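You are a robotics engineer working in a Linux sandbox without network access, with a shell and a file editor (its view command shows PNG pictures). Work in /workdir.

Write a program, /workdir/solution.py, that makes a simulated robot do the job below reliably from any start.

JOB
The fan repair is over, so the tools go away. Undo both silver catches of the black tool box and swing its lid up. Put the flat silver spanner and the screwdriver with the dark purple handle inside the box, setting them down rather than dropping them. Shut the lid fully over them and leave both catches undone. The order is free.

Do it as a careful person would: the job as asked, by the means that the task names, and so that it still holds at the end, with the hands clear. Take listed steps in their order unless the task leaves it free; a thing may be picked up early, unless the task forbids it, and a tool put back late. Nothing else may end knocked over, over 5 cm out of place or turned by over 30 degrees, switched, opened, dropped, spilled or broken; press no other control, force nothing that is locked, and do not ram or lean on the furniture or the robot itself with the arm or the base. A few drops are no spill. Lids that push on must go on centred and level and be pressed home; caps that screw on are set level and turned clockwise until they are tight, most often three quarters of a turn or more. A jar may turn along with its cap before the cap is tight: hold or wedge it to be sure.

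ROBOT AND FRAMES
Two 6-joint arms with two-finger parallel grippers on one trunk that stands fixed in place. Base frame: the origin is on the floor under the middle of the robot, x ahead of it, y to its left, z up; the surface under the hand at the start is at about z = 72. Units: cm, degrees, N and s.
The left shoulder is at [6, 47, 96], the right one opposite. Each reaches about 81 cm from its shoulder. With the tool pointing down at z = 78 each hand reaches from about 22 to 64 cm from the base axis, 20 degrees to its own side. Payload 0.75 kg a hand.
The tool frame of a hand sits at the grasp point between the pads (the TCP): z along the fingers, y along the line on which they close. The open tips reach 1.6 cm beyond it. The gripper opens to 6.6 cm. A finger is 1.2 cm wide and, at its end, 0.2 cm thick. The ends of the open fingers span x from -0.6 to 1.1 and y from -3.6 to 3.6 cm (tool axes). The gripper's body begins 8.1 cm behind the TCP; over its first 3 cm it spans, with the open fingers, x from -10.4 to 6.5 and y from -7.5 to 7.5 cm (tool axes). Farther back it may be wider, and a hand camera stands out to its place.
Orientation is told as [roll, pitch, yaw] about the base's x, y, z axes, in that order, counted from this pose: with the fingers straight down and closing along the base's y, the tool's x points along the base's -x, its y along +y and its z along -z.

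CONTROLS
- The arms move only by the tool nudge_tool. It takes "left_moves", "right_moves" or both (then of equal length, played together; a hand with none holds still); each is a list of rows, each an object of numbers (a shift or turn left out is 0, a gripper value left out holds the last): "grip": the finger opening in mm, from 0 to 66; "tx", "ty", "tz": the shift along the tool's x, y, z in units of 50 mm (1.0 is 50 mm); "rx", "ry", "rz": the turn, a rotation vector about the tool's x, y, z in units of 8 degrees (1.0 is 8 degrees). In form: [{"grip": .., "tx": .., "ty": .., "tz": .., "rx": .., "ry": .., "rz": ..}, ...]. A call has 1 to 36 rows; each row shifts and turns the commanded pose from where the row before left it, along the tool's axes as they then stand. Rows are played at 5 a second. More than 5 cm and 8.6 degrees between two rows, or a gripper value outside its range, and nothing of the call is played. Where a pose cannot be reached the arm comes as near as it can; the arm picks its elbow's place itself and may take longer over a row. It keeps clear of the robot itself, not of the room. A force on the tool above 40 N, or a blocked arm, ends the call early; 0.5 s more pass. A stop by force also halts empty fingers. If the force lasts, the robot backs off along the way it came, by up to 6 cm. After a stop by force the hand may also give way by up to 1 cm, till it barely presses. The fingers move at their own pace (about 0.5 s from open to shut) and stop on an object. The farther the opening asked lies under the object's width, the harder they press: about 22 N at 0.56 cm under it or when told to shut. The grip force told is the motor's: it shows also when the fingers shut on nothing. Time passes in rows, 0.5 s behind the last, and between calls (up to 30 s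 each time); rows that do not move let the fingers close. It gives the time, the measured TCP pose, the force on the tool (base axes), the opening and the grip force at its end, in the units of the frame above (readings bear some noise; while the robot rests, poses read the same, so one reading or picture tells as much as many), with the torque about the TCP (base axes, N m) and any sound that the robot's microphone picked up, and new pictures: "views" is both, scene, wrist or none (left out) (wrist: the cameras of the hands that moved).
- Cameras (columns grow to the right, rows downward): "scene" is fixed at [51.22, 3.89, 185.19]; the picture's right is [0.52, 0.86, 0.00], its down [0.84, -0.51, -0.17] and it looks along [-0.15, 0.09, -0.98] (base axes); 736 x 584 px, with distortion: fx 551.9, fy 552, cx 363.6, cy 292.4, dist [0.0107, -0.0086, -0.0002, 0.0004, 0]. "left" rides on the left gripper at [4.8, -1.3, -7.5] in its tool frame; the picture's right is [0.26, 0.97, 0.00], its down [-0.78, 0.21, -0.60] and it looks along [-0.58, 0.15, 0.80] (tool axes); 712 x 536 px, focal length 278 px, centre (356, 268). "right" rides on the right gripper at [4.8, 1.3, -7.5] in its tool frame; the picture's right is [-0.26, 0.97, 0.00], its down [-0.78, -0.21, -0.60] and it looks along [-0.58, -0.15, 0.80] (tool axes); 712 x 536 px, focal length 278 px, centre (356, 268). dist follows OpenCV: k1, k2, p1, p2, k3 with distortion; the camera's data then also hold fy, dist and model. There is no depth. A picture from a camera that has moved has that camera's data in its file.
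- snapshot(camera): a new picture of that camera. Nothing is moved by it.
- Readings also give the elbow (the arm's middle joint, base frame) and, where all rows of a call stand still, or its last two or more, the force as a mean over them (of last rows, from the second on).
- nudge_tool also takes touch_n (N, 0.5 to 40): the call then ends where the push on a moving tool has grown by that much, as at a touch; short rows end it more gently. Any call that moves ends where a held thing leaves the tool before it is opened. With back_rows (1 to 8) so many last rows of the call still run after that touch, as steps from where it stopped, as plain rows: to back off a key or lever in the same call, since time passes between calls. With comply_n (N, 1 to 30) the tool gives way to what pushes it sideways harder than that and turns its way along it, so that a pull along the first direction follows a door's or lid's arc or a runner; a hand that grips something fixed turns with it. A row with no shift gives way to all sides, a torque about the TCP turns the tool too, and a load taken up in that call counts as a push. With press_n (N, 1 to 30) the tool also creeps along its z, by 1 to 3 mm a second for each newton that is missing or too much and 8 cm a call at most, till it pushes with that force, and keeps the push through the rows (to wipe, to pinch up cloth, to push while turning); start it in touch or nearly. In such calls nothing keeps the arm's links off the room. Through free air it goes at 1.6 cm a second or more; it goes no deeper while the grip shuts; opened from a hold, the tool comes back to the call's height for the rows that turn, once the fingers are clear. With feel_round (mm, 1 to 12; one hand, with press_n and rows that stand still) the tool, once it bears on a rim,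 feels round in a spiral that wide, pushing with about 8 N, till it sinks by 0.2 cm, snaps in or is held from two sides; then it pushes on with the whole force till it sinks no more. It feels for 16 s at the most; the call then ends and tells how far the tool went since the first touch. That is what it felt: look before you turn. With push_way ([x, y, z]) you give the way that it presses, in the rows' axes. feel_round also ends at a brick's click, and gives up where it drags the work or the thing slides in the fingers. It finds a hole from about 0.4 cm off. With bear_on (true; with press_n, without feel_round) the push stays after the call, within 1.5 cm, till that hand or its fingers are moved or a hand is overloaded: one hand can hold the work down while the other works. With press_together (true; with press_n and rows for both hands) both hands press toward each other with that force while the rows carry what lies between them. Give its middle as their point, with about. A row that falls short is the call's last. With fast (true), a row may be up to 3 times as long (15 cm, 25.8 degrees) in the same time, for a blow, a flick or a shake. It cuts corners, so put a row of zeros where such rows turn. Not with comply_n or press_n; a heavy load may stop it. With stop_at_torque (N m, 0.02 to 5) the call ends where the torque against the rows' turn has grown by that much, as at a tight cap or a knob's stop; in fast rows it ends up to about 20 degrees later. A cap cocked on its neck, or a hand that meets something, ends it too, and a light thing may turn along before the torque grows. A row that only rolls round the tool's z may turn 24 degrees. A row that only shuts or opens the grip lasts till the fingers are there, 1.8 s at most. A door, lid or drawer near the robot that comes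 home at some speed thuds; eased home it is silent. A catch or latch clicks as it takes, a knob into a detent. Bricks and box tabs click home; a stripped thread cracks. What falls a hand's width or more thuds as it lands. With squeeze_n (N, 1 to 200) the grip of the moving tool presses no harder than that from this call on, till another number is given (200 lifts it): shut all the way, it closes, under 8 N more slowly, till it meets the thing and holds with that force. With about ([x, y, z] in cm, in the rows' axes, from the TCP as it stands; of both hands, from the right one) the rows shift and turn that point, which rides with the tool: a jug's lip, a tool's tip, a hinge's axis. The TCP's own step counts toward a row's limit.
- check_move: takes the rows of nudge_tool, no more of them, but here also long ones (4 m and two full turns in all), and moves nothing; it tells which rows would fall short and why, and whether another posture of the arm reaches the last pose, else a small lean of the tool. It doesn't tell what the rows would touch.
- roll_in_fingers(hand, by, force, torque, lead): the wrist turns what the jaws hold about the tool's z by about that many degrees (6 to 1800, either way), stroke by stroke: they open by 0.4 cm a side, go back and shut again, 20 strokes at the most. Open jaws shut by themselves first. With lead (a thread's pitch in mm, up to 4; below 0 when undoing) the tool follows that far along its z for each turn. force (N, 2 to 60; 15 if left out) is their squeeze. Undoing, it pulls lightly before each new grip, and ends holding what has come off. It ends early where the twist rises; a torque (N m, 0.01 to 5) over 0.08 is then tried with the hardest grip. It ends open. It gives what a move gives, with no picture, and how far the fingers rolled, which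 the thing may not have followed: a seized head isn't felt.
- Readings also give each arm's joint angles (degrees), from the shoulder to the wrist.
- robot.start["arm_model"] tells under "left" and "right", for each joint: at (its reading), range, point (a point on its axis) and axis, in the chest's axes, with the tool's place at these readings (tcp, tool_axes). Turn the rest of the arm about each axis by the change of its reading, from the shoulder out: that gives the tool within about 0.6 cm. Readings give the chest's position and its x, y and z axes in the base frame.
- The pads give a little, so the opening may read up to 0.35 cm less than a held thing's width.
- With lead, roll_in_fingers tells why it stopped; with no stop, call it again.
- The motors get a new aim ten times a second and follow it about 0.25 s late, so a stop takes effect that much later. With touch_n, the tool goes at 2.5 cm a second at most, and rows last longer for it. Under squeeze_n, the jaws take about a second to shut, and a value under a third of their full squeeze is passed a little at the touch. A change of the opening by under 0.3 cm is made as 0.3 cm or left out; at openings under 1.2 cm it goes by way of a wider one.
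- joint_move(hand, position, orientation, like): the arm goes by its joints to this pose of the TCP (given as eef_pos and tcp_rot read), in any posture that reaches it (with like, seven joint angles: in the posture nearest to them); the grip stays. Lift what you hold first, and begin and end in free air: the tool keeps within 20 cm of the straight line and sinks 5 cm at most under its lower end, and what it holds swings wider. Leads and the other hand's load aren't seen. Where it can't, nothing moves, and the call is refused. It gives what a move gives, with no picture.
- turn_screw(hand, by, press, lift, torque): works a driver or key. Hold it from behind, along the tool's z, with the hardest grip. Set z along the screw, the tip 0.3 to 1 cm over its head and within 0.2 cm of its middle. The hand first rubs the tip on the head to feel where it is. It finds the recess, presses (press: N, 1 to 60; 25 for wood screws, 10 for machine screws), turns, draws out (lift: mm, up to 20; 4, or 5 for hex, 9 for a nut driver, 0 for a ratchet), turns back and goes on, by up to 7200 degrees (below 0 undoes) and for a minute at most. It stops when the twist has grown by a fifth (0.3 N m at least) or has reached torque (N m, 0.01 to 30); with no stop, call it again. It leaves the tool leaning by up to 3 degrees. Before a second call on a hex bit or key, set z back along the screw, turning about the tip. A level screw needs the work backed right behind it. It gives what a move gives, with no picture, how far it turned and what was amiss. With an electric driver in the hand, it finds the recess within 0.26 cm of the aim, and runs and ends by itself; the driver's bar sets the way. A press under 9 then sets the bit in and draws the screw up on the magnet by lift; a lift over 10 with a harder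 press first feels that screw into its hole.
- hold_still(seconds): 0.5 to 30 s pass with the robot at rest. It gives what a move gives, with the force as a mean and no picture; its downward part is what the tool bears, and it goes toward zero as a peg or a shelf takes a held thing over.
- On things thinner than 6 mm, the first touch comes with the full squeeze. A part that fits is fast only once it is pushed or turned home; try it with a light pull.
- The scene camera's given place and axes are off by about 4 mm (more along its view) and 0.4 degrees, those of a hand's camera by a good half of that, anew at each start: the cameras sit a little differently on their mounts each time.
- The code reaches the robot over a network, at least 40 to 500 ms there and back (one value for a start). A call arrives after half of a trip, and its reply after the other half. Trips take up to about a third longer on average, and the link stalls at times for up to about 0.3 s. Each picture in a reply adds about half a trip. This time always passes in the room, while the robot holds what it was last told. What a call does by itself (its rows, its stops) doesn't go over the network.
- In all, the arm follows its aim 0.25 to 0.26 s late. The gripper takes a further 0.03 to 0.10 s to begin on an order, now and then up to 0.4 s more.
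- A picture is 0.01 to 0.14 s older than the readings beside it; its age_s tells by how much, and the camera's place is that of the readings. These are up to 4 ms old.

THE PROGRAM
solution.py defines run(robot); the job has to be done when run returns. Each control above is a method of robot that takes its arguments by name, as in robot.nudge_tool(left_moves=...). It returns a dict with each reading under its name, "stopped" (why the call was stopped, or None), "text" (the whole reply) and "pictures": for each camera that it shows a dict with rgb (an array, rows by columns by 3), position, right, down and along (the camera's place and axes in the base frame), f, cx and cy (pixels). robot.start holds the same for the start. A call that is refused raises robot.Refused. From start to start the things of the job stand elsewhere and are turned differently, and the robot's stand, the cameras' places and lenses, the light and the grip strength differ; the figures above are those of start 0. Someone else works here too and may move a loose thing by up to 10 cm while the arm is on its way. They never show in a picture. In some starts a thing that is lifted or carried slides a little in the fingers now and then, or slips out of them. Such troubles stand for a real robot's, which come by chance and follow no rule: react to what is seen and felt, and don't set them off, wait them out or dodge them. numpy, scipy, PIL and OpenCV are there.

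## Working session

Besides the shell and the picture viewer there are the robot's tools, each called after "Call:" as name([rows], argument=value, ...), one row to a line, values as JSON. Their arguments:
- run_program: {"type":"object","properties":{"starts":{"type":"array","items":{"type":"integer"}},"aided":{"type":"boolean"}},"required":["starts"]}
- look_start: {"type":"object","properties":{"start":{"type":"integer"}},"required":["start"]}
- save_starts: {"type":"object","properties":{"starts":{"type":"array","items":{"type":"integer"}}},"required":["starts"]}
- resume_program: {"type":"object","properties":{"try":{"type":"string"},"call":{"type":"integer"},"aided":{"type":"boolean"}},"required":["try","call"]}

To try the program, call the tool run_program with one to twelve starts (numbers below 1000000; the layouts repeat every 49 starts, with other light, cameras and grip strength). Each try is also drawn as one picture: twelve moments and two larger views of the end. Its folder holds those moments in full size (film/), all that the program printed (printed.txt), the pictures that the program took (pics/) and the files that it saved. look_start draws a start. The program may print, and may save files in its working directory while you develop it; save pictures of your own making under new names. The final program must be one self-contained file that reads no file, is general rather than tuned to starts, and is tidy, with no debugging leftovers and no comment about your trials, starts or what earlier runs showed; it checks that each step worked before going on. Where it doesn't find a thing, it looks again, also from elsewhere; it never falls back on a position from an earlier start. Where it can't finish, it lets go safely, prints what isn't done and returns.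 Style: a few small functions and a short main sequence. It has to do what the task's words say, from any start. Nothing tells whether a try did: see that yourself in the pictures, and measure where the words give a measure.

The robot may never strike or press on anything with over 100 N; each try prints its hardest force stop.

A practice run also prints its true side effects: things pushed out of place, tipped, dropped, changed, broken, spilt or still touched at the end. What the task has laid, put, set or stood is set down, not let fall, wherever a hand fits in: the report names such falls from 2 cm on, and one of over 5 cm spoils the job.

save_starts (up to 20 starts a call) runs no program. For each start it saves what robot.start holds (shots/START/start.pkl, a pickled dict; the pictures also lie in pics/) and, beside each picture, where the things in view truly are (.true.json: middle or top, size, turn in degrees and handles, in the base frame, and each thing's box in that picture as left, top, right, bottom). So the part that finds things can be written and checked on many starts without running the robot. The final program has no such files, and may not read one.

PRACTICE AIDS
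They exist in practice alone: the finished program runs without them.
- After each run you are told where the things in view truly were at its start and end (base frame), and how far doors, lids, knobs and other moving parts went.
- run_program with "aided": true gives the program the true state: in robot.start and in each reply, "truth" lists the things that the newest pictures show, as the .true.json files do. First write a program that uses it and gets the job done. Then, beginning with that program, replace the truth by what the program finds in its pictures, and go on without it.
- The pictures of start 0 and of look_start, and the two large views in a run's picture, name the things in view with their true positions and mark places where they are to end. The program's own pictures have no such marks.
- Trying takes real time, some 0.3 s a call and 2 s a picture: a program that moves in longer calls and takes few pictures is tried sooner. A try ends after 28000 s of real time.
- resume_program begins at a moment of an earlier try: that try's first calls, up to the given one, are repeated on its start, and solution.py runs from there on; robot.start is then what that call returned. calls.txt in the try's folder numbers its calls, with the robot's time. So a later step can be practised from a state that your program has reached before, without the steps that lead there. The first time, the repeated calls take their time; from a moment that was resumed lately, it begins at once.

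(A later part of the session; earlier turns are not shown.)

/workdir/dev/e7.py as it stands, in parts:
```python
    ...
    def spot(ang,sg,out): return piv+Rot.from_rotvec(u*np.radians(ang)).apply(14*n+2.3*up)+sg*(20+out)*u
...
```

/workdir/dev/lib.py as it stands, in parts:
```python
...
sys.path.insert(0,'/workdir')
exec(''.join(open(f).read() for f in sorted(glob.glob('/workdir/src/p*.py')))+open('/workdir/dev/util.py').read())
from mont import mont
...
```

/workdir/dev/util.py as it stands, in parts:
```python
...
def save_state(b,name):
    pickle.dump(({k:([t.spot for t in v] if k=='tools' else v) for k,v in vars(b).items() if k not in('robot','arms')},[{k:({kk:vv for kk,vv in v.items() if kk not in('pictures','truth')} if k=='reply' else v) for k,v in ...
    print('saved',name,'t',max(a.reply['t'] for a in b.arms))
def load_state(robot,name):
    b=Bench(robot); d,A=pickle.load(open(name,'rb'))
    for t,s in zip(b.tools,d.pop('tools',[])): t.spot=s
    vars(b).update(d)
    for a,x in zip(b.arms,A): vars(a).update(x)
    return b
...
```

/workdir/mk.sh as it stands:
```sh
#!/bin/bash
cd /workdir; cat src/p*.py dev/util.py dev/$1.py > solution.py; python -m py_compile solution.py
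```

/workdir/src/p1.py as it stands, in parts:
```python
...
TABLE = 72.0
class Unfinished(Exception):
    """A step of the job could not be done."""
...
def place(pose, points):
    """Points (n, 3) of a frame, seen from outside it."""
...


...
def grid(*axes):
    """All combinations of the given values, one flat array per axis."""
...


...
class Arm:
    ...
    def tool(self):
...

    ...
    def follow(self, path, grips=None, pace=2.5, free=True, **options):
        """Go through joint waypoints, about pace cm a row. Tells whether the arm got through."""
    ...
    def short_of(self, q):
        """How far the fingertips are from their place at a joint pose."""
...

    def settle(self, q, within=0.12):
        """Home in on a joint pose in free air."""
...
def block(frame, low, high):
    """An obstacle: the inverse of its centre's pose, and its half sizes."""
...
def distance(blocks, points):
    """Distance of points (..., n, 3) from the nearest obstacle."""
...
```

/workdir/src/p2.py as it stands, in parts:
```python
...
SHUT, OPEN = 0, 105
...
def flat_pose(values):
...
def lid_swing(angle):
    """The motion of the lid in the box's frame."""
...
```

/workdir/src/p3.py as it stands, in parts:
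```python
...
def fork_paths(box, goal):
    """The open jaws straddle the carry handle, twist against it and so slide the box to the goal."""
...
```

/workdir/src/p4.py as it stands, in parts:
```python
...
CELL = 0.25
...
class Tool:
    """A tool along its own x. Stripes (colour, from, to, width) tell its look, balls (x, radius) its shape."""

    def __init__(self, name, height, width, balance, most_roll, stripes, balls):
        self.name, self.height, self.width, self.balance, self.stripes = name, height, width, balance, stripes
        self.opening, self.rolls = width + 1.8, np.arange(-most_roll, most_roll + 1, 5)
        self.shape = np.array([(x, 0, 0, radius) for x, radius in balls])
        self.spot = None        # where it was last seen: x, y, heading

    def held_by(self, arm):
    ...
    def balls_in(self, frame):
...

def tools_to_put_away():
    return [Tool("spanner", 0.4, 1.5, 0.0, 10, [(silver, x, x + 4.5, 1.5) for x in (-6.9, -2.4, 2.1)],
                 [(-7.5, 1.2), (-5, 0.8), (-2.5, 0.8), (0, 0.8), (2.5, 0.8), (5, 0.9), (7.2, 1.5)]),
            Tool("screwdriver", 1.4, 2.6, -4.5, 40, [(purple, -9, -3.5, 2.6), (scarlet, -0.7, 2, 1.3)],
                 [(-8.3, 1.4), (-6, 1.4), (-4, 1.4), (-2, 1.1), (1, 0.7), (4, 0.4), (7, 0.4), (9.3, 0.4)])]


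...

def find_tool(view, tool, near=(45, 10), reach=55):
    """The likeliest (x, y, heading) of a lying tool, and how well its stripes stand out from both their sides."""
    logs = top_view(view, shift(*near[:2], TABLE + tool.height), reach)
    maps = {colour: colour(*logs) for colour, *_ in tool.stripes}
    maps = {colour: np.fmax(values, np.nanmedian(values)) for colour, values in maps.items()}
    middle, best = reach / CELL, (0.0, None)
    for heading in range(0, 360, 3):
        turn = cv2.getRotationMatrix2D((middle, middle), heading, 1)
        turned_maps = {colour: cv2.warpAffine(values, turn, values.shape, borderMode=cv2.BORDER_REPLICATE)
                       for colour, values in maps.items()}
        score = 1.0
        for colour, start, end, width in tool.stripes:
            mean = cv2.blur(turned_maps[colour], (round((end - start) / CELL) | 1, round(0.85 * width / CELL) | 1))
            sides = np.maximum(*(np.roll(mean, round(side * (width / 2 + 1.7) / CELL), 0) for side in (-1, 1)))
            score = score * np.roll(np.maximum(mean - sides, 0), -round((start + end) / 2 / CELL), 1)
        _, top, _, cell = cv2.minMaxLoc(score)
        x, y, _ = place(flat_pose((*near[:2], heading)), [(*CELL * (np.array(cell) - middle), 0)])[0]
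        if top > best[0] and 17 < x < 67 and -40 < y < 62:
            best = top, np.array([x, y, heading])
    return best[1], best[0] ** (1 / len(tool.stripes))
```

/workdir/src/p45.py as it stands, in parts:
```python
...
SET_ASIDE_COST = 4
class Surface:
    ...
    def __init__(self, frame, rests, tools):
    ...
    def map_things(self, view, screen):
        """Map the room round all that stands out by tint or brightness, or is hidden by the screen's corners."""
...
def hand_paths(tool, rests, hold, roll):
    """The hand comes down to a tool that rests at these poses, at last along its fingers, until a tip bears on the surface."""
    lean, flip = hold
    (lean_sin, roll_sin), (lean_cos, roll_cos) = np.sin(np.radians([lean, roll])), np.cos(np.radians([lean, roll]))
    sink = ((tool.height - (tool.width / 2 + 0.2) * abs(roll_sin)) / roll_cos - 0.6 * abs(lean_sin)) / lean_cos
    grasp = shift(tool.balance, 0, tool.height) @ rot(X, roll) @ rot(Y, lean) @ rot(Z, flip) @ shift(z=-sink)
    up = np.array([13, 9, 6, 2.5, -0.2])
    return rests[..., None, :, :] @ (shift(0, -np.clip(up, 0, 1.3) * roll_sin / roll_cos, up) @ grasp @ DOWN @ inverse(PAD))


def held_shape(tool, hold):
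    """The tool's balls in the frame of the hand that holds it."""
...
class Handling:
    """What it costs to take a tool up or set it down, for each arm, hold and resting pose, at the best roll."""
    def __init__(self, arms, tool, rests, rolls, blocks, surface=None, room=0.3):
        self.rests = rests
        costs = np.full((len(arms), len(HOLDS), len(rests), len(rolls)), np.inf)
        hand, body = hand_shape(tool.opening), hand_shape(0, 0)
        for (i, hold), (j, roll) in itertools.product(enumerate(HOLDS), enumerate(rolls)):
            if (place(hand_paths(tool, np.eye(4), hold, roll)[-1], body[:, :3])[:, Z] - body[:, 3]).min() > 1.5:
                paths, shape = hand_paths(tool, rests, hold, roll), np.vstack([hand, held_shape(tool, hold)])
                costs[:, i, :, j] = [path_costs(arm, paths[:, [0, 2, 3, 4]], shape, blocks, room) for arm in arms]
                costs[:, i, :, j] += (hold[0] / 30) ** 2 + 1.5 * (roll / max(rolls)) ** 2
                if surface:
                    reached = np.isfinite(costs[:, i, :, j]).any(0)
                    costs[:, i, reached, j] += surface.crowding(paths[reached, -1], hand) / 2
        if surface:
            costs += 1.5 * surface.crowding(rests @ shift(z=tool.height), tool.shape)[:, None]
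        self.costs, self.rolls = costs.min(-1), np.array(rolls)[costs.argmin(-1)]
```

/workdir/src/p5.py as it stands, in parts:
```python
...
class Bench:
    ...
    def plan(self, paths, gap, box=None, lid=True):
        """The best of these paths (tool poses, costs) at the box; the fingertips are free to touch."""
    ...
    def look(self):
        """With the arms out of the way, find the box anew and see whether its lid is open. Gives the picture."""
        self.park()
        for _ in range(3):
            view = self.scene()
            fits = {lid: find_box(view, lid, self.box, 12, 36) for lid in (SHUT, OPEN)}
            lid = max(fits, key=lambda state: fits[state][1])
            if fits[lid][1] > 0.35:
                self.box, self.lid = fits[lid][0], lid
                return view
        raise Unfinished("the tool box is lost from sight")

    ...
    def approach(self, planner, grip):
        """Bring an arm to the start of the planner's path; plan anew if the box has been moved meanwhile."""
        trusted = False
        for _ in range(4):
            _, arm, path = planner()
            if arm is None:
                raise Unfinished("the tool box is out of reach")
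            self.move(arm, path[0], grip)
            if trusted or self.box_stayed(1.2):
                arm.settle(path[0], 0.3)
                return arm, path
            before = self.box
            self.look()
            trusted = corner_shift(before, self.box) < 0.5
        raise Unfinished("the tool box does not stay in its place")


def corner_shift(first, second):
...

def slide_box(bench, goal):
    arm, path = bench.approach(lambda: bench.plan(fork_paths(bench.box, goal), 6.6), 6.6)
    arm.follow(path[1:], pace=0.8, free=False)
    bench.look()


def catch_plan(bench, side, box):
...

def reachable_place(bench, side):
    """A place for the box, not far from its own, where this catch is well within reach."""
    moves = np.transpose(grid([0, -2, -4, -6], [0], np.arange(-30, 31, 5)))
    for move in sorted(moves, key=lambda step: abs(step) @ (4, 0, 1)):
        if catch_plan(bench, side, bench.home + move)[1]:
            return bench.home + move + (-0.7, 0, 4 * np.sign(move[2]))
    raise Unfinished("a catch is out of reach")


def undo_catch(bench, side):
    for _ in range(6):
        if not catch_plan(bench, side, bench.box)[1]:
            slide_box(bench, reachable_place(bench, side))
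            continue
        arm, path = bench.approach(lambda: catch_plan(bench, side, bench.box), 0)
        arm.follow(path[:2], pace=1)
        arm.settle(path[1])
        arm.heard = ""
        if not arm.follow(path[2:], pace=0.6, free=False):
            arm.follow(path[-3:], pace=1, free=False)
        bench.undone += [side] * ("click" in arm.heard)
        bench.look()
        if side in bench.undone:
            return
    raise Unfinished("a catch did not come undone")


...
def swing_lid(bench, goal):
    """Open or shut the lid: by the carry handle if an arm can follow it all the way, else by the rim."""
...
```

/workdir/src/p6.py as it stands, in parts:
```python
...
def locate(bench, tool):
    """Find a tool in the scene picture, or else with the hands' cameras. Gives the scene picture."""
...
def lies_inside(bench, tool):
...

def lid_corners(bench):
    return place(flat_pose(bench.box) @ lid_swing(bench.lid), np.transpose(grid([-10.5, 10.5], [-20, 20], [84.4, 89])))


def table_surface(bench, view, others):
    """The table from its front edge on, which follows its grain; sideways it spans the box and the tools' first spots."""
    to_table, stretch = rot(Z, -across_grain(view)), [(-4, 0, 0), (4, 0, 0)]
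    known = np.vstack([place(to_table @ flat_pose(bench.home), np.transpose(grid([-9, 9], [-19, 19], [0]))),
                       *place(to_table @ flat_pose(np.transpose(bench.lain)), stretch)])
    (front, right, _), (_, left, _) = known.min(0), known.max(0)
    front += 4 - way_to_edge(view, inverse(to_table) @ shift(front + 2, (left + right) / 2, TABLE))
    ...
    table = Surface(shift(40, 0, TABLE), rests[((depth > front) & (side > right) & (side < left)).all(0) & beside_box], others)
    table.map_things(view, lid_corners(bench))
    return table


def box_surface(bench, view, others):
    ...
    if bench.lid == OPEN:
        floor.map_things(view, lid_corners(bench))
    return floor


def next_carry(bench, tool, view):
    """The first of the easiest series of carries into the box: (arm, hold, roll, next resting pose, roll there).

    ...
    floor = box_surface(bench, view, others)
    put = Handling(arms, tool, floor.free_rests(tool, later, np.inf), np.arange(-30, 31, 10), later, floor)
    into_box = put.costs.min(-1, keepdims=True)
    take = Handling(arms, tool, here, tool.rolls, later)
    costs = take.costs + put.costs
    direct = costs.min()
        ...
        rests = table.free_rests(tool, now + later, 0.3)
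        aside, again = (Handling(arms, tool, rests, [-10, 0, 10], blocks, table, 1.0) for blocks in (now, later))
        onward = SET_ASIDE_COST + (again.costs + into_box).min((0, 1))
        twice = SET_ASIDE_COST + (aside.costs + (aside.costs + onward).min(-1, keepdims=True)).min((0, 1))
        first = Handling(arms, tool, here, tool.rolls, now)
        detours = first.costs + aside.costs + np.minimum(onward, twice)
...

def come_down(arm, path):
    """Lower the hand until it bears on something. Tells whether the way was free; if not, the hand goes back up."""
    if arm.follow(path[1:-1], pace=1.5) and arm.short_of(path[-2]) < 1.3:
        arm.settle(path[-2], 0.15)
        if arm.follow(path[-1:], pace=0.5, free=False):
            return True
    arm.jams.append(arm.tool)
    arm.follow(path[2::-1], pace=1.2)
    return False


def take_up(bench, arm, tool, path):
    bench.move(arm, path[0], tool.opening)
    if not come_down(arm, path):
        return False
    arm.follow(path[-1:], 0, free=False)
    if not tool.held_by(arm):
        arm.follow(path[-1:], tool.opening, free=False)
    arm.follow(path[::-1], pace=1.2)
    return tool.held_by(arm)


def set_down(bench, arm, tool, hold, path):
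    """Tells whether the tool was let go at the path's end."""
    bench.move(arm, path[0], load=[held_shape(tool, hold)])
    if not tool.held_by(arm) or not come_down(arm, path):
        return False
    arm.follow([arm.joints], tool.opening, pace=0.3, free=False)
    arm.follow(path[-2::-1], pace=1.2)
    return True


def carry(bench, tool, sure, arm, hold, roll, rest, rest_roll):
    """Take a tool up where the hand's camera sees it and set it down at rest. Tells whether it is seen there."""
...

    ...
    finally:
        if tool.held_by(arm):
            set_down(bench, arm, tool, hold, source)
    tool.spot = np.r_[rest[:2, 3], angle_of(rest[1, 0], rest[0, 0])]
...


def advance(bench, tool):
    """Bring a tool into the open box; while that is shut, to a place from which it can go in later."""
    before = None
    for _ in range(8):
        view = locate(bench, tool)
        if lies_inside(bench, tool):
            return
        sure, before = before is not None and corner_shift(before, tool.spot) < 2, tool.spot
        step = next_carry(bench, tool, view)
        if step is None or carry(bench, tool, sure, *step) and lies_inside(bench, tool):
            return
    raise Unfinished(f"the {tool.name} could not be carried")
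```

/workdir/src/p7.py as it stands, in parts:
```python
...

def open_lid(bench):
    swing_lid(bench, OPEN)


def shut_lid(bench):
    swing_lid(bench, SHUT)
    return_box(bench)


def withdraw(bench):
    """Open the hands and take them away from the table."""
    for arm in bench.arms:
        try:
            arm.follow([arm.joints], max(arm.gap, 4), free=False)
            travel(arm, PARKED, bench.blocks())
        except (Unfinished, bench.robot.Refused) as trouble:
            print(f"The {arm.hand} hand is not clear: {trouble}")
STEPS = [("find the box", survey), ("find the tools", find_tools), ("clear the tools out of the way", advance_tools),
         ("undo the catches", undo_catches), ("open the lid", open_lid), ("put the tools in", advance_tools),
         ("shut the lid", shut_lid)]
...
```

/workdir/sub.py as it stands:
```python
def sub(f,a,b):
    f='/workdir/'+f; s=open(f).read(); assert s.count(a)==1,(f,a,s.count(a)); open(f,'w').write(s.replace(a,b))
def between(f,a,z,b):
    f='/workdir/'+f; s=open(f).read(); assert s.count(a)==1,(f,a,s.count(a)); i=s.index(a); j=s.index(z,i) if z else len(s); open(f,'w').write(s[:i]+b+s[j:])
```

```bash
cd /workdir && cat > /tmp/ed.py <<'EOF'
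from sub import *
# finder
sub('src/p4.py','''def find_tool(view, tool, near=(45, 10), reach=55):
    """The likeliest (x, y, heading) of a lying tool, and how well its stripes stand out from both their sides."""
''','''def find_tool(view, tool, near=(45, 0), reach=66):
    """The likeliest (x, y, heading) of a lying tool, and how well its stripes stand out from both their sides.

    In a search round the tool's last spot, a fainter match is enough at that very spot."""
''')
sub('src/p4.py','''    middle, best = reach / CELL, (0.0, None)
''','''    middle, best = reach / CELL, (0.0, None)
    favour = np.where(np.hypot(*np.indices(logs[0].shape) - middle) < 3 / CELL * (near is tool.spot), 1.6, 1)
''')
sub('src/p4.py','''        score = 1.0
''','''        score = favour ** len(tool.stripes)
''')
sub('src/p4.py','17 < x < 67 and -40 < y < 62','17 < x < 70 and -56 < y < 62')
# touch down
sub('src/p45.py','up = np.array([13, 9, 6, 2.5, -0.2])','up = np.array([13, 9, 6, 2.5, 0])')
sub('src/p45.py','.min() > 1.5:','.min() > 1.7:')
between('src/p6.py','def come_down','def set_down','''def come_down(arm, path):
    """Lower the hand until it bears on something. Tells whether the way was free; if not, the hand goes back up."""
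    if arm.follow(path[1:-1], pace=1.5) and arm.short_of(path[-2]) < 1.3:
        arm.settle(path[-2], 0.15)
        if arm.follow([raised(path[-1], path, -0.7)], pace=0.5, free=False):
            return True
    arm.jams.append(arm.tool)
    arm.follow(path[2::-1], pace=1.2)
    return False


def raised(q, path, height):
    """A joint pose moved back along the last stretch of a hand's path."""
    return q + height / 2.5 * (path[-2] - path[-1])


def take_up(bench, arm, tool, path):
    """Level jaws ease off the table before they shut; tilted jaws sink as they shut."""
    bench.move(arm, path[0], tool.opening)
    if not come_down(arm, path):
        return False
    grasp = raised(arm.joints, path, 0.12 - 1.1 * abs(arm.tool[Z, Y]))
    arm.follow([grasp], free=False)
    arm.follow([grasp], 0, free=False)
    if not tool.held_by(arm):
        arm.follow([grasp], tool.opening, free=False)
    arm.follow(path[-2::-1], pace=1.2)
    return tool.held_by(arm)


''')
sub('src/p6.py','''    for _ in range(8):
        view = locate(bench, tool)
        if lies_inside(bench, tool):
            return
        sure, before = before is not None and corner_shift(before, tool.spot) < 2, tool.spot
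        step = next_carry(bench, tool, view)
        if step is None or carry(bench, tool, sure, *step) and lies_inside(bench, tool):
            return
''','''    for _ in range(12):
        view = locate(bench, tool)
        if lies_inside(bench, tool):
            return
        sure, before = before is not None and corner_shift(before, tool.spot) < 2, tool.spot
        step = next_carry(bench, tool, view)
        if step is None or carry(bench, tool, sure, *step) and bench.look() and lies_inside(bench, tool):
            return
''')
between('src/p5.py','def reachable_place','def undo_catch','''def reachable_place(bench, side):
    """A place for the box near its own, clear of the tools and the robot, where this catch is well within reach."""
    moves = np.transpose(grid(np.arange(0, -13, -2), np.arange(-8, 9, 2), np.arange(-30, 31, 5)))
    things = np.vstack([tool.balls_in(np.eye(4)) for tool in bench.tools] + [(18, y, TABLE) for y in range(-60, 60)])
    for move in sorted(moves, key=lambda step: abs(step) @ (4, 6, 1)):
        goal = bench.home + move + (-0.7, 0, 4 * np.sign(move[2]))
        room = distance([block(flat_pose(goal), (-10, -19.5, 0), (10, 19.5, 90))], things).min()
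        if room > 1.5 and catch_plan(bench, side, bench.home + move)[1]:
            return goal
    raise Unfinished("a catch is out of reach")


''')
sub('src/p5.py','''            trusted = corner_shift(before, self.box) < 0.5
''','''            trusted, self.home = corner_shift(before, self.box) < 0.5, self.home + self.box - before
''')
sub('src/p5.py','''    for _ in range(3):
        if np.linalg.norm((bench.box - bench.home) / (2.5, 2.5, 10)) > 1:
            slide_box(bench, bench.home)
''','''    """Slide the box back to its place if the work has shifted it."""
    for _ in range(3):
        astray = np.linalg.norm((bench.box - bench.home) / (2.5, 2.5, 10)) > 1
        if astray and slide_plan(bench, bench.home)[1]:
            slide_box(bench, bench.home)
''')
sub('src/p5.py','''def slide_box(bench, goal):
    arm, path = bench.approach(lambda: bench.plan(fork_paths(bench.box, goal), 6.6), 6.6)
''','''def slide_plan(bench, goal):
    return bench.plan(fork_paths(bench.box, goal), 6.6)


def slide_box(bench, goal):
    arm, path = bench.approach(lambda: slide_plan(bench, goal), 6.6)
''')
EOF
PYTHONPATH=/workdir python /tmp/ed.py; ./mk.sh e20
```

```text
(no output)
```

Call:
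run_program(starts=[20,26,21,16], aided=true)

```text
start 20: the program ran to its end; ended at 171 s after 48 calls; force stops 0; side effects: none; picture: runs/033_start20/film.png
truly, at the start (base frame, cm): left tool box catch middle [40.0, -42.2, 84.3], turned to 0.0 degrees (shut 0.0, open 100.0); right tool box catch middle [58.2, -29.1, 84.3], turned to 0.0 degrees (shut 0.0, open 100.0); tool box lid middle [42.6, -26.5, 88.7], turned to -0.0 degrees (shut 0.0, open 105.0); spanner middle [63.1, 18.9, 72.4], turned -83.0 degrees; tool box middle [42.6, -26.5, 78.1], turned 36.0 degrees; cross-head screwdriver middle [30.4, -5.6, 73.5], turned -146.0 degrees
truly, at the end (base frame, cm): left tool box catch middle [40.0, -42.2, 84.3], turned to 0.0 degrees (shut 0.0, open 100.0); right tool box catch middle [58.2, -29.1, 84.3], turned to 0.0 degrees (shut 0.0, open 100.0); tool box lid middle [42.6, -26.5, 88.7], turned to -0.0 degrees (shut 0.0, open 105.0); spanner middle [65.9, 19.0, 72.4], turned -89.0 degrees; tool box middle [42.6, -26.5, 78.1], turned 36.0 degrees; cross-head screwdriver middle [30.4, -5.6, 73.5], turned -146.0 degrees
truly, parts that move: left tool box catch turns from 0 (shut) to 100 (open) degrees: 0 at the start, 0 to 0 on the way, 0 at the end; right tool box catch turns from 0 (shut) to 100 (open) degrees: 0 at the start, 0 to 0 on the way, 0 at the end; tool box lid turns from 0 (shut) to 105 (open) degrees: -0 at the start, -0 to -0 on the way, -0 at the end; rim ring clip turns from 0 (shut) to 80 (open) degrees: 80 at the start, 80 to 80 on the way, 80 at the end
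Stopped: the spanner is out of reach. Not done: clear the tools out of the way, undo the catches, open the lid, put the tools in, shut the lid.

start 26: the program ran to its end; ended at 498 s after 144 calls; force stops 1, the hardest at 48 N; side effects: none; picture: runs/033_start26/film.png
truly, at the start (base frame, cm): left tool box catch middle [59.1, -31.1, 84.3], turned to 0.0 degrees (shut 0.0, open 100.0); right tool box catch middle [60.7, -8.7, 84.3], turned to 0.0 degrees (shut 0.0, open 100.0); tool box lid middle [48.7, -19.1, 88.7], turned to -0.0 degrees (shut 0.0, open 105.0); spanner middle [41.3, 23.0, 72.4], turned -147.0 degrees; tool box middle [48.6, -19.1, 78.1], turned 86.0 degrees; cross-head screwdriver middle [26.7, -14.8, 73.5], turned 67.0 degrees
truly, at the end (base frame, cm): left tool box catch middle [60.1, -30.0, 81.4], turned to 100.0 degrees (shut 0.0, open 100.0); right tool box catch middle [60.6, -7.6, 81.4], turned to 100.0 degrees (shut 0.0, open 100.0); tool box lid middle [30.3, -18.1, 93.8], turned to 105.0 degrees (shut 0.0, open 105.0); spanner middle [29.9, 9.1, 72.4], turned -100.0 degrees; tool box middle [47.9, -18.5, 78.1], turned 89.0 degrees; cross-head screwdriver middle [27.3, -34.2, 73.3], turned 81.0 degrees
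truly, parts that move: left tool box catch turns from 0 (shut) to 100 (open) degrees: 0 at the start, 0 to 100 on the way, 100 at the end; right tool box catch turns from 0 (shut) to 100 (open) degrees: 0 at the start, 0 to 100 on the way, 100 at the end; tool box lid turns from 0 (shut) to 105 (open) degrees: -0 at the start, -0 to 105 on the way, 105 at the end; rim ring clip turns from 0 (shut) to 80 (open) degrees: 80 at the start, 80 to 80 on the way, 80 at the end
Stopped: the spanner is out of reach. Not done: put the tools in, shut the lid.

start 21: the program ran to its end; ended at 488 s after 155 calls; force stops 0; side effects: none; picture: runs/033_start21/film.png
truly, at the start (base frame, cm): left tool box catch middle [44.6, 11.2, 84.3], turned to 0.0 degrees (shut 0.0, open 100.0); right tool box catch middle [44.6, -11.2, 84.3], turned to 0.0 degrees (shut 0.0, open 100.0); tool box lid middle [55.8, 0.0, 88.7], turned to -0.0 degrees (shut 0.0, open 105.0); spanner middle [38.6, 36.3, 72.4], turned -8.0 degrees; tool box middle [55.9, 0.0, 78.1], turned -90.0 degrees; cross-head screwdriver middle [29.3, 17.4, 73.5], turned -92.0 degrees
truly, at the end (base frame, cm): left tool box catch middle [42.4, 8.9, 81.4], turned to 100.0 degrees (shut 0.0, open 100.0); right tool box catch middle [42.4, -13.5, 81.4], turned to 100.0 degrees (shut 0.0, open 100.0); tool box lid middle [54.8, -2.3, 88.7], turned to -0.0 degrees (shut 0.0, open 105.0); spanner middle [57.1, -11.6, 72.8], turned -74.0 degrees; tool box middle [54.9, -2.3, 78.1], turned -90.0 degrees; cross-head screwdriver middle [58.4, -8.3, 74.4], turned 73.0 degrees
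truly, parts that move: left tool box catch turns from 0 (shut) to 100 (open) degrees: 0 at the start, 0 to 100 on the way, 100 at the end; right tool box catch turns from 0 (shut) to 100 (open) degrees: 0 at the start, 0 to 100 on the way, 100 at the end; tool box lid turns from 0 (shut) to 105 (open) degrees: -0 at the start, -0 to 105 on the way, -0 at the end; rim ring clip turns from 0 (shut) to 80 (open) degrees: 80 at the start, 80 to 80 on the way, 80 at the end
Both tools are in the box, the lid is shut and the catches are undone.

start 16: the program ran to its end; ended at 537 s after 177 calls; force stops 0; side effects: none; picture: runs/033_start16/film.png
truly, at the start (base frame, cm): left tool box catch middle [60.7, -10.9, 84.3], turned to 0.0 degrees (shut 0.0, open 100.0); right tool box catch middle [56.5, 11.1, 84.3], turned to 0.0 degrees (shut 0.0, open 100.0); tool box lid middle [47.6, -2.0, 88.7], turned to -0.0 degrees (shut 0.0, open 105.0); spanner middle [28.7, 36.6, 72.4], turned -128.0 degrees; tool box middle [47.5, -2.0, 78.1], turned 101.0 degrees; cross-head screwdriver middle [28.1, 12.4, 73.5], turned 84.0 degrees
truly, at the end (base frame, cm): left tool box catch middle [63.4, -9.6, 81.4], turned to 100.0 degrees (shut 0.0, open 100.0); right tool box catch middle [56.6, 11.8, 81.4], turned to 100.0 degrees (shut 0.0, open 100.0); tool box lid middle [48.1, -2.7, 88.7], turned to -0.0 degrees (shut 0.0, open 105.0); spanner middle [46.6, 2.7, 72.8], turned -72.0 degrees; tool box middle [48.1, -2.7, 78.1], turned 108.0 degrees; cross-head screwdriver middle [43.4, 1.6, 73.7], turned 93.0 degrees
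truly, parts that move: left tool box catch turns from 0 (shut) to 100 (open) degrees: 0 at the start, 0 to 100 on the way, 100 at the end; right tool box catch turns from 0 (shut) to 100 (open) degrees: 0 at the start, 0 to 100 on the way, 100 at the end; tool box lid turns from 0 (shut) to 105 (open) degrees: -0 at the start, -0 to 105 on the way, -0 at the end; right table drawer slides from 0 (shut) to 300 (open) mm: 0 at the start, 0 to 0 on the way, 0 at the end
Both tools are in the box, the lid is shut and the catches are undone.
```

```bash
cd /workdir; python summ.py 033
```

```text
## 033_start16 cal ['0.56'] low (0.56, 'scr', 'None') slides 3  handle clicks 2 takes 6 sets 3
     next scr l [-10 180] -5 -> [50. 34. 72.] 40 0 6s
        set_down l 163.2 err [ 0.1 -0. -0. ] gap 4.38 ner [28.7, 36.6, 72.4] -128.0 t1 ver [50.3, 34.7, 73.3] 40.0 t30 
     next spa l [-10   0] -5 -> [45.9  3.4 72.4] -72 0 4s
        set_down l 423.0 err [ 0.1 -0.3 0.1] gap 3.26 ner [46.0, 2.5, 72.8] -72.0 t1 ver [50.3, 34.7, 73.3] 40.0 t30 
     next scr l [ 30 180] 0 -> [43.5  1.  72.4] 92 10 6s
        set_down l 476.4 err [-0.2 -0.2 -0.1] gap 4.29 ner [46.0, 2.5, 72.8] -72.0 t1 ver [42.8, 1.4, 73.7] 92.0 t30 
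## 033_start20 cal ['0.48'] low (0.75, 'scr', 'None') slides 0   clicks 0 takes 3 sets 0
     next spa l [-20 180] 10 -> [42.  0. 72.] -100 0 7s
      Stopped: the spanner is out of reach. Not done: clear the tools out of the way, undo the catches, open the lid, put the tools in, shut the lid.
## 033_start21 cal ['0.57'] low (0.49, 'scr', 'None') slides 0 rim  clicks 2 takes 8 sets 4
      MOVED tool box [55.9  0.  78.1] [55.4 -3.  78.1] swing_by_rim 213.3
     next spa l [  0 180] 0 -> [34.  0. 72.] 100 0 6s
        set_down l 272.4 err [-0. -0.2 -0.1] gap 3.27 ner [34.0, -0.8, 72.4] -79.0 t1 ver [29.3, 17.4, 73.5] -92.0 t0 
     next spa r [-10   0] 0 -> [ 57.  -12.4  72.4] 106 -10 7s
        set_down r 327.6 err [0.4 0.1 0.2] gap 3.27 ner [57.7, -12.3, 72.8] -73.0 t1 ver [29.3, 17.4, 73.5] -92.0 t0 
     next scr l [ 10 180] 0 -> [36.  2. 72.] 80 0 7s
        set_down l 383.5 err [-0.2 0.1 -0.2] gap 4.38 ner [57.7, -12.3, 72.8] -73.0 t1 ver [36.2, 1.9, 73.3] 79.0 t30 
     next scr r [-10   0] -5 -> [58.9 -9.4 72.4] 76 -10 6s
        set_down r 433.6 err [0.1 0.1 0. ] gap 4.41 ner [57.8, -12.2, 72.8] -73.0 t1 ver [59.0, -9.0, 74.4] 74.0 t28 
## 033_start26 cal ['0.63'] low (0.78, 'scr', 'None') slides 3  handle clicks 2 takes 4 sets 2
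     next spa l [0 0] 0 -> [30. 10. 72.] 80 0 7s
        set_down l 158.2 err [ 0.2 -0.1 -0. ] gap 3.27 ner [29.9, 9.1, 72.4] -100.0 t1 ver [26.7, -14.8, 73.5] 67.0 t0 
     next scr r [-30   0] 30 -> [38. 16. 72.] 40 10 7s
      TEXT ['right_force: [0.0, -2.5, 2.9]', 'right_grip_force: 0.0', 'stopped in row 8 (right hand): the force on the tool passed its limit at 48 N (the readings are from after the stop); the commanded pose is now the measured one'] [  32.   31.  135.   9
         come_down r 195.2 err [0.5 0.  1.1] gap 4.3 ner [29.9, 9.1, 72.4] -100.0 t1 ver [26.7, -14.8, 73.5] 67.0 t0  NOT OK stopped in row 8 (right hand): the force on the tool passed its limit at 48 N (the readings are from after the stop); the commanded
     next scr l [40  0] -15 -> [30. 20. 72.] 59 0 9s
     next scr r [20  0] 5 -> [ 28. -34.  72.] 80 0 10s
        set_down r 271.1 err [0.3 0.1 0. ] gap 4.37 ner [29.9, 9.1, 72.4] -100.0 t1 ver [27.3, -34.2, 73.3] 81.0 t30 
      MOVED tool box [ 47.8 -19.   78.1] [ 41.5 -18.   78.1] slide_box 374.0
      MOVED tool box [ 41.5 -18.   78.1] [ 38.2 -17.2  78.1] slide_box 380.4
      MOVED tool box [ 38.2 -17.2  78.1] [ 47.5 -18.5  78.1] slide_box 430.0
      Stopped: the spanner is out of reach. Not done: put the tools in, shut the lid.
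```

```bash
cd /workdir && cut -c1-150 runs/033_start20/trace.txt | sed 's/ver \[.*//' | tail -12; echo; sed -n '/== find the tools/,$p' runs/033_start26/trace.txt | cut -c1-175 | grep -v saved
```

```text
== find the tools [ 42.02 -26.25 -54.72]
 find spa None [ 63.1  18.7 276. ] 0.81
 next spa l [-20 180] 10 -> [42.  0. 72.] -100 0 7s
 find spa l [62.8 19.2 96. ] 1.55
   come_down l 143.3 err [ 0.3 -0.4  0.7] gap 3.33 ner [63.1, 18.9, 72.4] -83.0 t1 
   take_up l 144.7 err [ 0.2 -0.1  0.1] gap 3.3 ner [63.1, 18.9, 72.4] -83.0 t1 
   take_up l 146.2 err [-0.1 -0.1 -0.1] gap 0.0 ner [64.5, 18.9, 72.4] -85.0 t1 
   take_up l 147.6 err [ 0.4 -0.1  0.6] gap 3.3 ner [65.9, 19.0, 72.4] -89.0 t1 
 find spa None [65.8 19.5 90. ] 0.81
Stopped: the spanner is out of reach. Not done: clear the tools out of the way, undo the catches, open the lid, put the tools in, shut the lid.
   withdraw l 166.4 err [-0.2  0.  -0. ] gap 3.99 l 0.0 r 0.0 lid -0.0 box [42.6, -26.5, 78.1] 36.0 t0  
   withdraw r 169.3 err [ 0.1 -0.1  0.1] gap 6.6 l 0.0 r 0.0 lid -0.0 box [42.6, -26.5, 78.1] 36.0 t0  

== find the tools [ 48.94 -18.73  -3.73]
 find spa None [41.7 23.5 33. ] 1.11
 next spa l [0 0] 0 -> [30. 10. 72.] 80 0 7s
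 find spa l [42.  23.4 33. ] 1.53
   come_down l 140.0 err [ 0.2 -0.2  0.6] gap 3.38 ner [41.3, 23.0, 72.4] -147.0 t1 ver [26.7, -14.8, 73.5] 67.0 t0  
   take_up l 141.4 err [-0.  -0.  -0.1] gap 3.3 ner [41.3, 23.0, 72.4] -147.0 t1 ver [26.7, -14.8, 73.5] 67.0 t0  
   take_up l 142.7 err [-0.  -0.1 -0. ] gap 1.24 ner [41.5, 22.6, 72.5] -147.0 t1 ver [26.7, -14.8, 73.5] 67.0 t0  
   come_down l 155.9 err [ 0.3 -0.3  0.6] gap 1.24 ner [29.8, 9.2, 72.4] -100.0 t1 ver [26.7, -14.8, 73.5] 67.0 t0  
   set_down l 158.2 err [ 0.2 -0.1 -0. ] gap 3.27 ner [29.9, 9.1, 72.4] -100.0 t1 ver [26.7, -14.8, 73.5] 67.0 t0  
 find spa l [30.2  9.7 81. ] 1.53
 find spa None [30.2  9.5 78. ] 0.93
 next spa None 3s
 find scr None [ 27.1 -15.   66. ] 0.78
 next scr r [-30   0] 30 -> [38. 16. 72.] 40 10 7s
 find scr r [ 27.2 -14.8  66. ] 0.94
TEXT ['right_force: [0.0, -2.5, 2.9]', 'right_grip_force: 0.0', 'stopped in row 8 (right hand): the force on the tool passed its limit at 48 N (the readings are from after the
   come_down r 195.2 err [0.5 0.  1.1] gap 4.3 ner [29.9, 9.1, 72.4] -100.0 t1 ver [26.7, -14.8, 73.5] 67.0 t0  NOT OK stopped in row 8 (right hand): the force on the tool pas
 find scr None [ 27.1 -15.   66. ] 0.79
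 next scr l [40  0] -15 -> [30. 20. 72.] 59 0 9s
 find scr l [ 27.  -15.2  66. ] 1.28
 find scr None [ 27.1 -15.   66. ] 0.78
 next scr r [20  0] 5 -> [ 28. -34.  72.] 80 0 10s
 find scr r [ 27.2 -14.8  66. ] 1.25
   come_down r 254.2 err [0.2 0.1 0.6] gap 4.39 ner [29.9, 9.1, 72.4] -100.0 t1 ver [26.7, -14.8, 73.5] 67.0 t0  
   take_up r 255.5 err [-0.   0.1  0. ] gap 4.41 ner [29.9, 9.1, 72.4] -100.0 t1 ver [26.7, -14.8, 73.5] 67.0 t0  
   take_up r 256.9 err [0.1 0.2 0. ] gap 2.5 ner [29.9, 9.1, 72.4] -100.0 t1 ver [26.8, -14.8, 73.5] 67.0 t1  
   come_down r 268.3 err [0.3 0.  0.6] gap 2.48 ner [29.9, 9.1, 72.4] -100.0 t1 ver [27.6, -34.3, 73.4] 80.0 t1  
   set_down r 271.1 err [0.3 0.1 0. ] gap 4.37 ner [29.9, 9.1, 72.4] -100.0 t1 ver [27.3, -34.2, 73.3] 81.0 t30  
 find scr r [ 27.8 -34.   81. ] 1.47
 find scr None [ 27.8 -34.2  78. ] 0.82
 next scr None 4s
== clear the tools out of the way [ 48.94 -18.72  -3.72]
   slide_box r 302.0 err [-0.1  0.2 -0.2] gap 6.55 l 0.0 r 0.0 lid -0.0 box [47.8, -19.0, 78.1] 82.0 t0  
   slide_box r 305.4 err [-0.1  0.1  0.1] gap 6.55 l 0.0 r 0.0 lid -0.0 box [47.8, -19.0, 78.1] 82.0 t0  
 look [ 48.11 -18.64  -7.46] 0 [0.9, 0.28]
   undo_catch r 329.0 err [ 0.1 -0.1  0.2] gap 0.0 l 81.7 r 0.0 lid -0.0 box [47.8, -19.0, 78.1] 82.0 t0  
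   undo_catch r 351.0 err [ 0.1 -0.   0.2] gap 0.0 l 99.9 r 0.0 lid -0.0 box [47.8, -19.0, 78.1] 82.0 t0 heard: click 
MOVED tool box [ 47.8 -19.   78.1] [ 41.5 -18.   78.1] slide_box 374.0
   slide_box r 374.0 err [ 0.1 -0.2  0.2] gap 6.6 l 99.9 r 0.0 lid -0.0 box [41.5, -18.0, 78.1] 100.0 t0  
MOVED tool box [ 41.5 -18.   78.1] [ 38.2 -17.2  78.1] slide_box 380.4
   slide_box r 380.4 err [-0.1  0.2  0.2] gap 6.57 l 100.0 r 0.0 lid -0.0 box [38.2, -17.2, 78.1] 113.0 t0  
 look [ 38.66 -16.91  23.11] 0 [0.72, 0.28]
   undo_catch l 408.3 err [0.2 0.1 0.3] gap 0.0 l 100.0 lid -0.0 box [38.2, -17.2, 78.1] 113.0 t0 heard: click 
MOVED tool box [ 38.2 -17.2  78.1] [ 47.5 -18.5  78.1] slide_box 430.0
   slide_box r 430.0 err [-0.5  0.2 -0.2] gap 6.6 l 100.0 r 100.0 lid -0.0 box [47.5, -18.5, 78.1] 89.0 t0  
   slide_box r 435.1 err [ 0.1 -0.2  0.2] gap 6.57 l 100.0 r 100.0 lid -0.0 box [47.9, -18.5, 78.1] 89.0 t0  
 look [ 48.24 -18.14  -1.15] 0 [0.87, 0.28]
== undo the catches [ 48.24 -18.14  -1.15]
   swing_by_handle r 452.3 err [ 0.  -0.1 -0.1] gap 2.21 l 100.0 r 100.0 lid 0.2 box [47.9, -18.5, 78.1] 89.0 t0  
   swing_by_handle r 459.9 err [ 0.2 -0.1 -0.1] gap 2.21 l 100.0 r 100.0 lid 42.0 box [47.9, -18.5, 78.1] 89.0 t0  
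   swing_by_handle r 467.4 err [-0.1  0.  -0.2] gap 2.21 l 100.0 r 100.0 lid 98.9 box [47.9, -18.5, 78.1] 89.0 t0  
   swing_by_handle r 469.0 err [-0.1 -0.  -0.3] gap 2.21 l 100.0 r 100.0 lid 103.7 box [47.9, -18.5, 78.1] 89.0 t0  
   swing_by_handle r 470.4 err [-0.1  0.1 -0.1] gap 5.52 l 100.0 r 100.0 lid 104.4 box [47.9, -18.5, 78.1] 89.0 t0  
== open the lid [ 48.02 -18.03  -0.93]
 find spa None [30.2  9.5 78. ] 0.93
Stopped: the spanner is out of reach. Not done: put the tools in, shut the lid.
   withdraw l 493.8 err [-0.4 -0.   0.2] gap 4.0 l 100.0 r 100.0 lid 105.0 box [47.9, -18.5, 78.1] 89.0 t0  
   withdraw r 496.5 err [ 0.1 -0.1  0.2] gap 5.5 l 100.0 r 100.0 lid 105.0 box [47.9, -18.5, 78.1] 89.0 t0  
```

View /workdir/runs/033_start26/film.png

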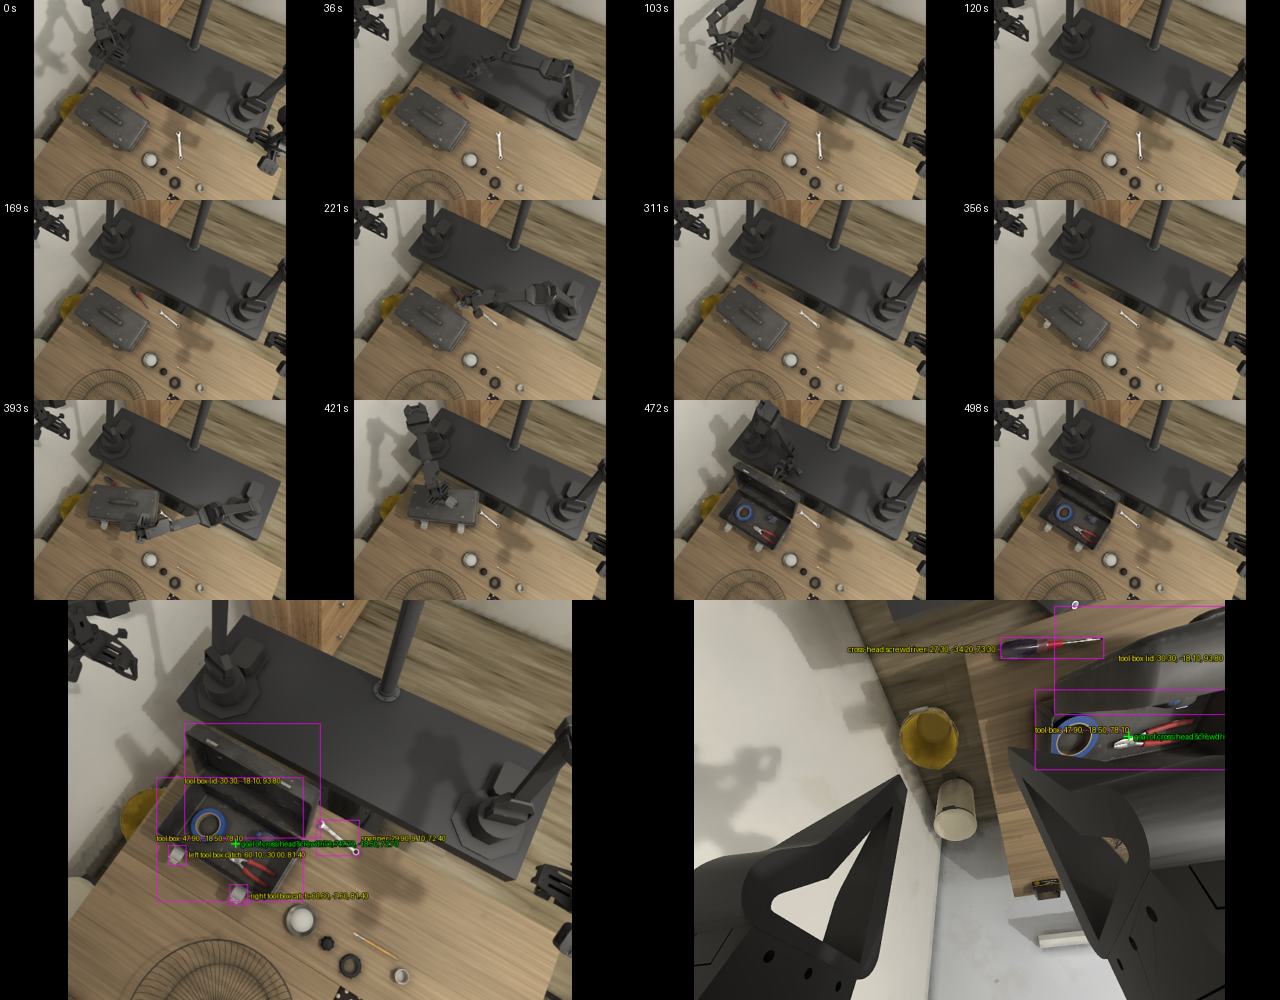

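```bash
cd /workdir && cat > /tmp/ed.py <<'EOF'
from sub import *
sub('src/p4.py','''    def __init__(self, name, height, width, balance, most_roll, stripes, balls):
        self.name, self.height, self.width, self.balance, self.stripes = name, height, width, balance, stripes
        self.opening, self.rolls = width + 1.8, np.arange(-most_roll, most_roll + 1, 5)
        self.shape = np.array([(x, 0, 0, radius) for x, radius in balls])
        self.spot = None        # where it was last seen: x, y, heading
''','''    def __init__(self, name, height, width, balance, rolls, stripes, balls):
        self.name, self.height, self.width, self.balance, self.stripes = name, height, width, balance, stripes
        self.opening, self.rolls = width + 1.8, rolls
        self.shape = np.array([(x, 0, 0, radius) for x, radius in balls])
        self.spot, self.stowed = None, False    # spot: where it was last seen, as x, y, heading
''')
sub('src/p4.py','''def tools_to_put_away():
    return [Tool("spanner", 0.4, 1.5, 0.0, 10, [(silver,''','''def rolls_up_to(most, step, cost):
    """Sideways tilts of the hand, each with its cost."""
    return [(roll, cost * (roll / most) ** 2) for roll in range(-most, most + 1, step)]


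def tools_to_put_away():
    return [Tool("spanner", 0.4, 1.5, 0.0, rolls_up_to(9, 3, 12), [(silver,''')
sub('src/p4.py','2.6, -4.5, 40, [','2.6, -4.5, rolls_up_to(40, 5, 1.5), [')
sub('src/p45.py','for (i, hold), (j, roll) in itertools','for (i, hold), (j, (roll, cost)) in itertools')
sub('src/p45.py','(hold[0] / 30) ** 2 + 1.5 * (roll / max(rolls)) ** 2','(hold[0] / 30) ** 2 + cost')
sub('src/p45.py','np.array(rolls)[costs.argmin(-1)]','np.array(rolls)[costs.argmin(-1), 0]')
sub('src/p6.py','''def lid_corners(bench):
    return place(flat_pose(bench.box) @ lid_swing(bench.lid), np.transpose(grid([-10.5, 10.5], [-20, 20], [84.4, 89])))
''','''def open_lid_corners(bench):
    return place(flat_pose(bench.box) @ lid_swing(OPEN), np.transpose(grid([-10.5, 10.5], [-20, 20], [84.4, 89])))
''')
sub('src/p6.py','table.map_things(view, lid_corners(bench))','table.map_things(view, open_lid_corners(bench))')
sub('src/p6.py','floor.map_things(view, lid_corners(bench))','floor.map_things(view, open_lid_corners(bench))')
sub('src/p6.py','np.arange(-30, 31, 10), later, floor)','rolls_up_to(30, 10, 1.5), later, floor)')
sub('src/p6.py','''    take = Handling(arms, tool, here, tool.rolls, later)
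''','''    if bench.lid == SHUT:       # the box may shift while it is opened
        later = later + [block(box @ lid_swing(OPEN), (-10.2, -21.3, 84.4), (11.7, 21.3, 91.2))]
    take = Handling(arms, tool, here, tool.rolls, later)
''')
sub('src/p6.py','''        aside, again = (Handling(arms, tool, rests, [-10, 0, 10], blocks, table, 1.0) for blocks in (now, later))
        onward = SET_ASIDE_COST + (again.costs + into_box).min((0, 1))
        twice = SET_ASIDE_COST + (aside.costs + (aside.costs + onward).min(-1, keepdims=True)).min((0, 1))
''','''        aside = Handling(arms, tool, rests, rolls_up_to(10, 10, 1.5), now, table, 1.0)
        soon, again = (Handling(arms, tool, rests, [(0, 0)], blocks, table, 1.0).costs for blocks in (now, later))
        onward = SET_ASIDE_COST + (again + into_box).min((0, 1))
        twice = SET_ASIDE_COST + (soon + (aside.costs + onward).min(-1, keepdims=True)).min((0, 1))
''')
between('src/p6.py','def come_down','def raised','''def come_down(arm, path):
    """Lower the hand until it bears on something. Tells whether the way was free."""
    if arm.follow(path[1:-1], pace=1.5) and arm.short_of(path[-2]) < 1.3:
        arm.settle(path[-2], 0.15)
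        if arm.follow([raised(path[-1], path, -0.3)], pace=0.5, free=False) or arm.short_of(path[-1]) < 1:
            return True
    arm.jams.append(arm.tool)
    return False


def go_up(arm, path):
    arm.follow(path[-2::-1] if arm.short_of(path[-1]) < 3 else path[:1], pace=1.2)


''')
between('src/p6.py','def take_up','def carry','''def take_up(bench, arm, tool, path):
    """Tells whether the tool is held. Level jaws ease off the table before they shut; tilted jaws sink as they shut."""
    bench.move(arm, path[0], tool.opening)
    if come_down(arm, path):
        grasp = raised(arm.joints, path, 0.1 - 1.1 * abs(arm.tool[Z, Y]))
        arm.follow([grasp], free=False)
        arm.follow([grasp], 0, free=False)
        if arm.gap > 0.3 and not tool.held_by(arm):
            arm.follow([grasp], arm.gap + 1, free=False)
    go_up(arm, path)
    return arm.grip == 0 and tool.held_by(arm)


def set_down(bench, arm, tool, hold, path, anyhow=False):
    """Tells whether the tool was let go at the path's end; anyhow lets go also where the hand is stopped above it."""
    bench.move(arm, path[0], load=[held_shape(tool, hold)])
    down = tool.held_by(arm) and (come_down(arm, path) or anyhow)
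    if down:
        arm.follow([arm.joints], tool.opening, pace=0.3, free=False)
    go_up(arm, path)
    return down


''')
sub('src/p6.py','''        if tool.held_by(arm):
            set_down(bench, arm, tool, hold, source)''','''        if arm.grip == 0 and tool.held_by(arm):
            set_down(bench, arm, tool, hold, source, anyhow=True)''')
between('src/p6.py','def advance(',None,'''def advance(bench, tool):
    """Bring a tool into the open box; while that is shut, to a place from which it can go in later."""
    before = None
    for _ in range(12):
        view = locate(bench, tool)
        tool.stowed = lies_inside(bench, tool)
        step = not tool.stowed and next_carry(bench, tool, view)
        if not step:
            return
        sure, before = before is not None and corner_shift(before, tool.spot) < 2, tool.spot
        if carry(bench, tool, sure, *step):
            bench.look()
            tool.stowed = lies_inside(bench, tool)
            if tool.stowed:
                return
    raise Unfinished(f"the {tool.name} could not be carried")


def advance_tools(bench):
    for tool in bench.tools:
        if not tool.stowed:
            advance(bench, tool)


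''')
between('src/p7.py','def open_lid','def shut_lid','''def open_lid(bench):
    advance_tools(bench)
    swing_lid(bench, OPEN)


def put_tools_in(bench):
    """If the open lid hides a tool or bars the way to it, the lid is shut once more while the tool is moved."""
    try:
        advance_tools(bench)
    except Unfinished:
        swing_lid(bench, SHUT)
        open_lid(bench)
        advance_tools(bench)


''')
sub('src/p7.py','("put the tools in", advance_tools)','("put the tools in", put_tools_in)')
sub('dev/util.py',"[t.spot for t in v] if k=='tools'","[(t.spot,t.stowed) for t in v] if k=='tools'")
sub('dev/util.py',"for t,s in zip(b.tools,d.pop('tools',[])): t.spot=s","for t,s in zip(b.tools,d.pop('tools',[])): t.spot,t.stowed=s if isinstance(s,tuple) else (s,False)")
EOF
PYTHONPATH=/workdir python /tmp/ed.py; cat dev/t23.py; cat par.sh
```

```text
exec(open('/workdir/dev/t19.py').read().split("if __name__")[0])
import copy
s=st('runs/017_start0/s3.pkl'); v0=sview('runs/017_start0/pics/072_scene.png',s); box0=s['box']
def contents(B): return [block(B,(-7.6,4.3,72),(-3.6,11.5,79))],[block(B,(1.7,-1,72),(7.4,16.3,73.7)),block(B,(-4.8,-15.8,72),(4.8,-6.2,74.8))]
def spot_of(th,tool):
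    t=th['spanner' if tool.name=='spanner' else 'cross-head screwdriver']; return np.array([*t['centre'][:2],t['yaw']])
_bs=box_surface
def box_surface(b,view,o):
    v=copy.copy(v0); v.pose=flat_pose(b.box)@inverse(flat_pose(box0))@v0.pose
    global lid_corners
    return _bs(b,v,o)
for n in map(int,sys.argv[1:]):
    b,s,th=bench_for(n); B=flat_pose(b.box); view=View(s['pictures']['scene']); t=time.time()
    for tool in b.tools: tool.spot=spot_of(th,tool); b.lain.append(tool.spot)
    o=[]
    for b.undone,b.lid in (([],SHUT),([-1,1],OPEN)):
      for tool in b.tools:
        for _ in range(4):
            try: step=next_carry(b,tool,view)
            except Unfinished as e: o.append(f'| !!!{e} lid {b.lid}'); break
            if step is None: break
            arm,hold,roll,rest,rr=step; tool.spot=np.r_[rest[:2,3],angle_of(rest[1,0],rest[0,0])]
            d=f'| {"O" if b.lid else "S"} {tool.name[:2]} {arm.hand[0]} {hold[0]},{roll}>{rr} '
            if lies_inside(b,tool):
                P=inverse(B)@rest; H=hand_paths(tool,rest,hold,rr); sh=np.vstack([hand_shape(tool.opening),held_shape(tool,hold)])
                o.append(d+"BOX %.0f,%.0f,%.0f (%.1f %.1f)"%(*P[:2,3],angle_of(P[1,0],P[0,0]),*[(distance(x,place(H,sh[:,:3]))-sh[:,3]).min() for x in contents(B)])); break
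            o.append(d+'%.0f,%.0f,%.0f'%tuple(tool.spot))
    print(n,'%.0fs'%(time.time()-t),*o,flush=True)
#!/bin/bash
# par.sh script args... : split the args over two processes
export OMP_NUM_THREADS=1 OPENBLAS_NUM_THREADS=1; s=$1; shift; a=(); b=(); i=0
for x in "$@"; do if ((i%2)); then b+=($x); else a+=($x); fi; ((i++)); done
python $s "${a[@]}" > v/1.txt 2>&1 & python $s "${b[@]}" > v/2.txt 2>&1; wait; cat v/1.txt v/2.txt | sort -n -s
```

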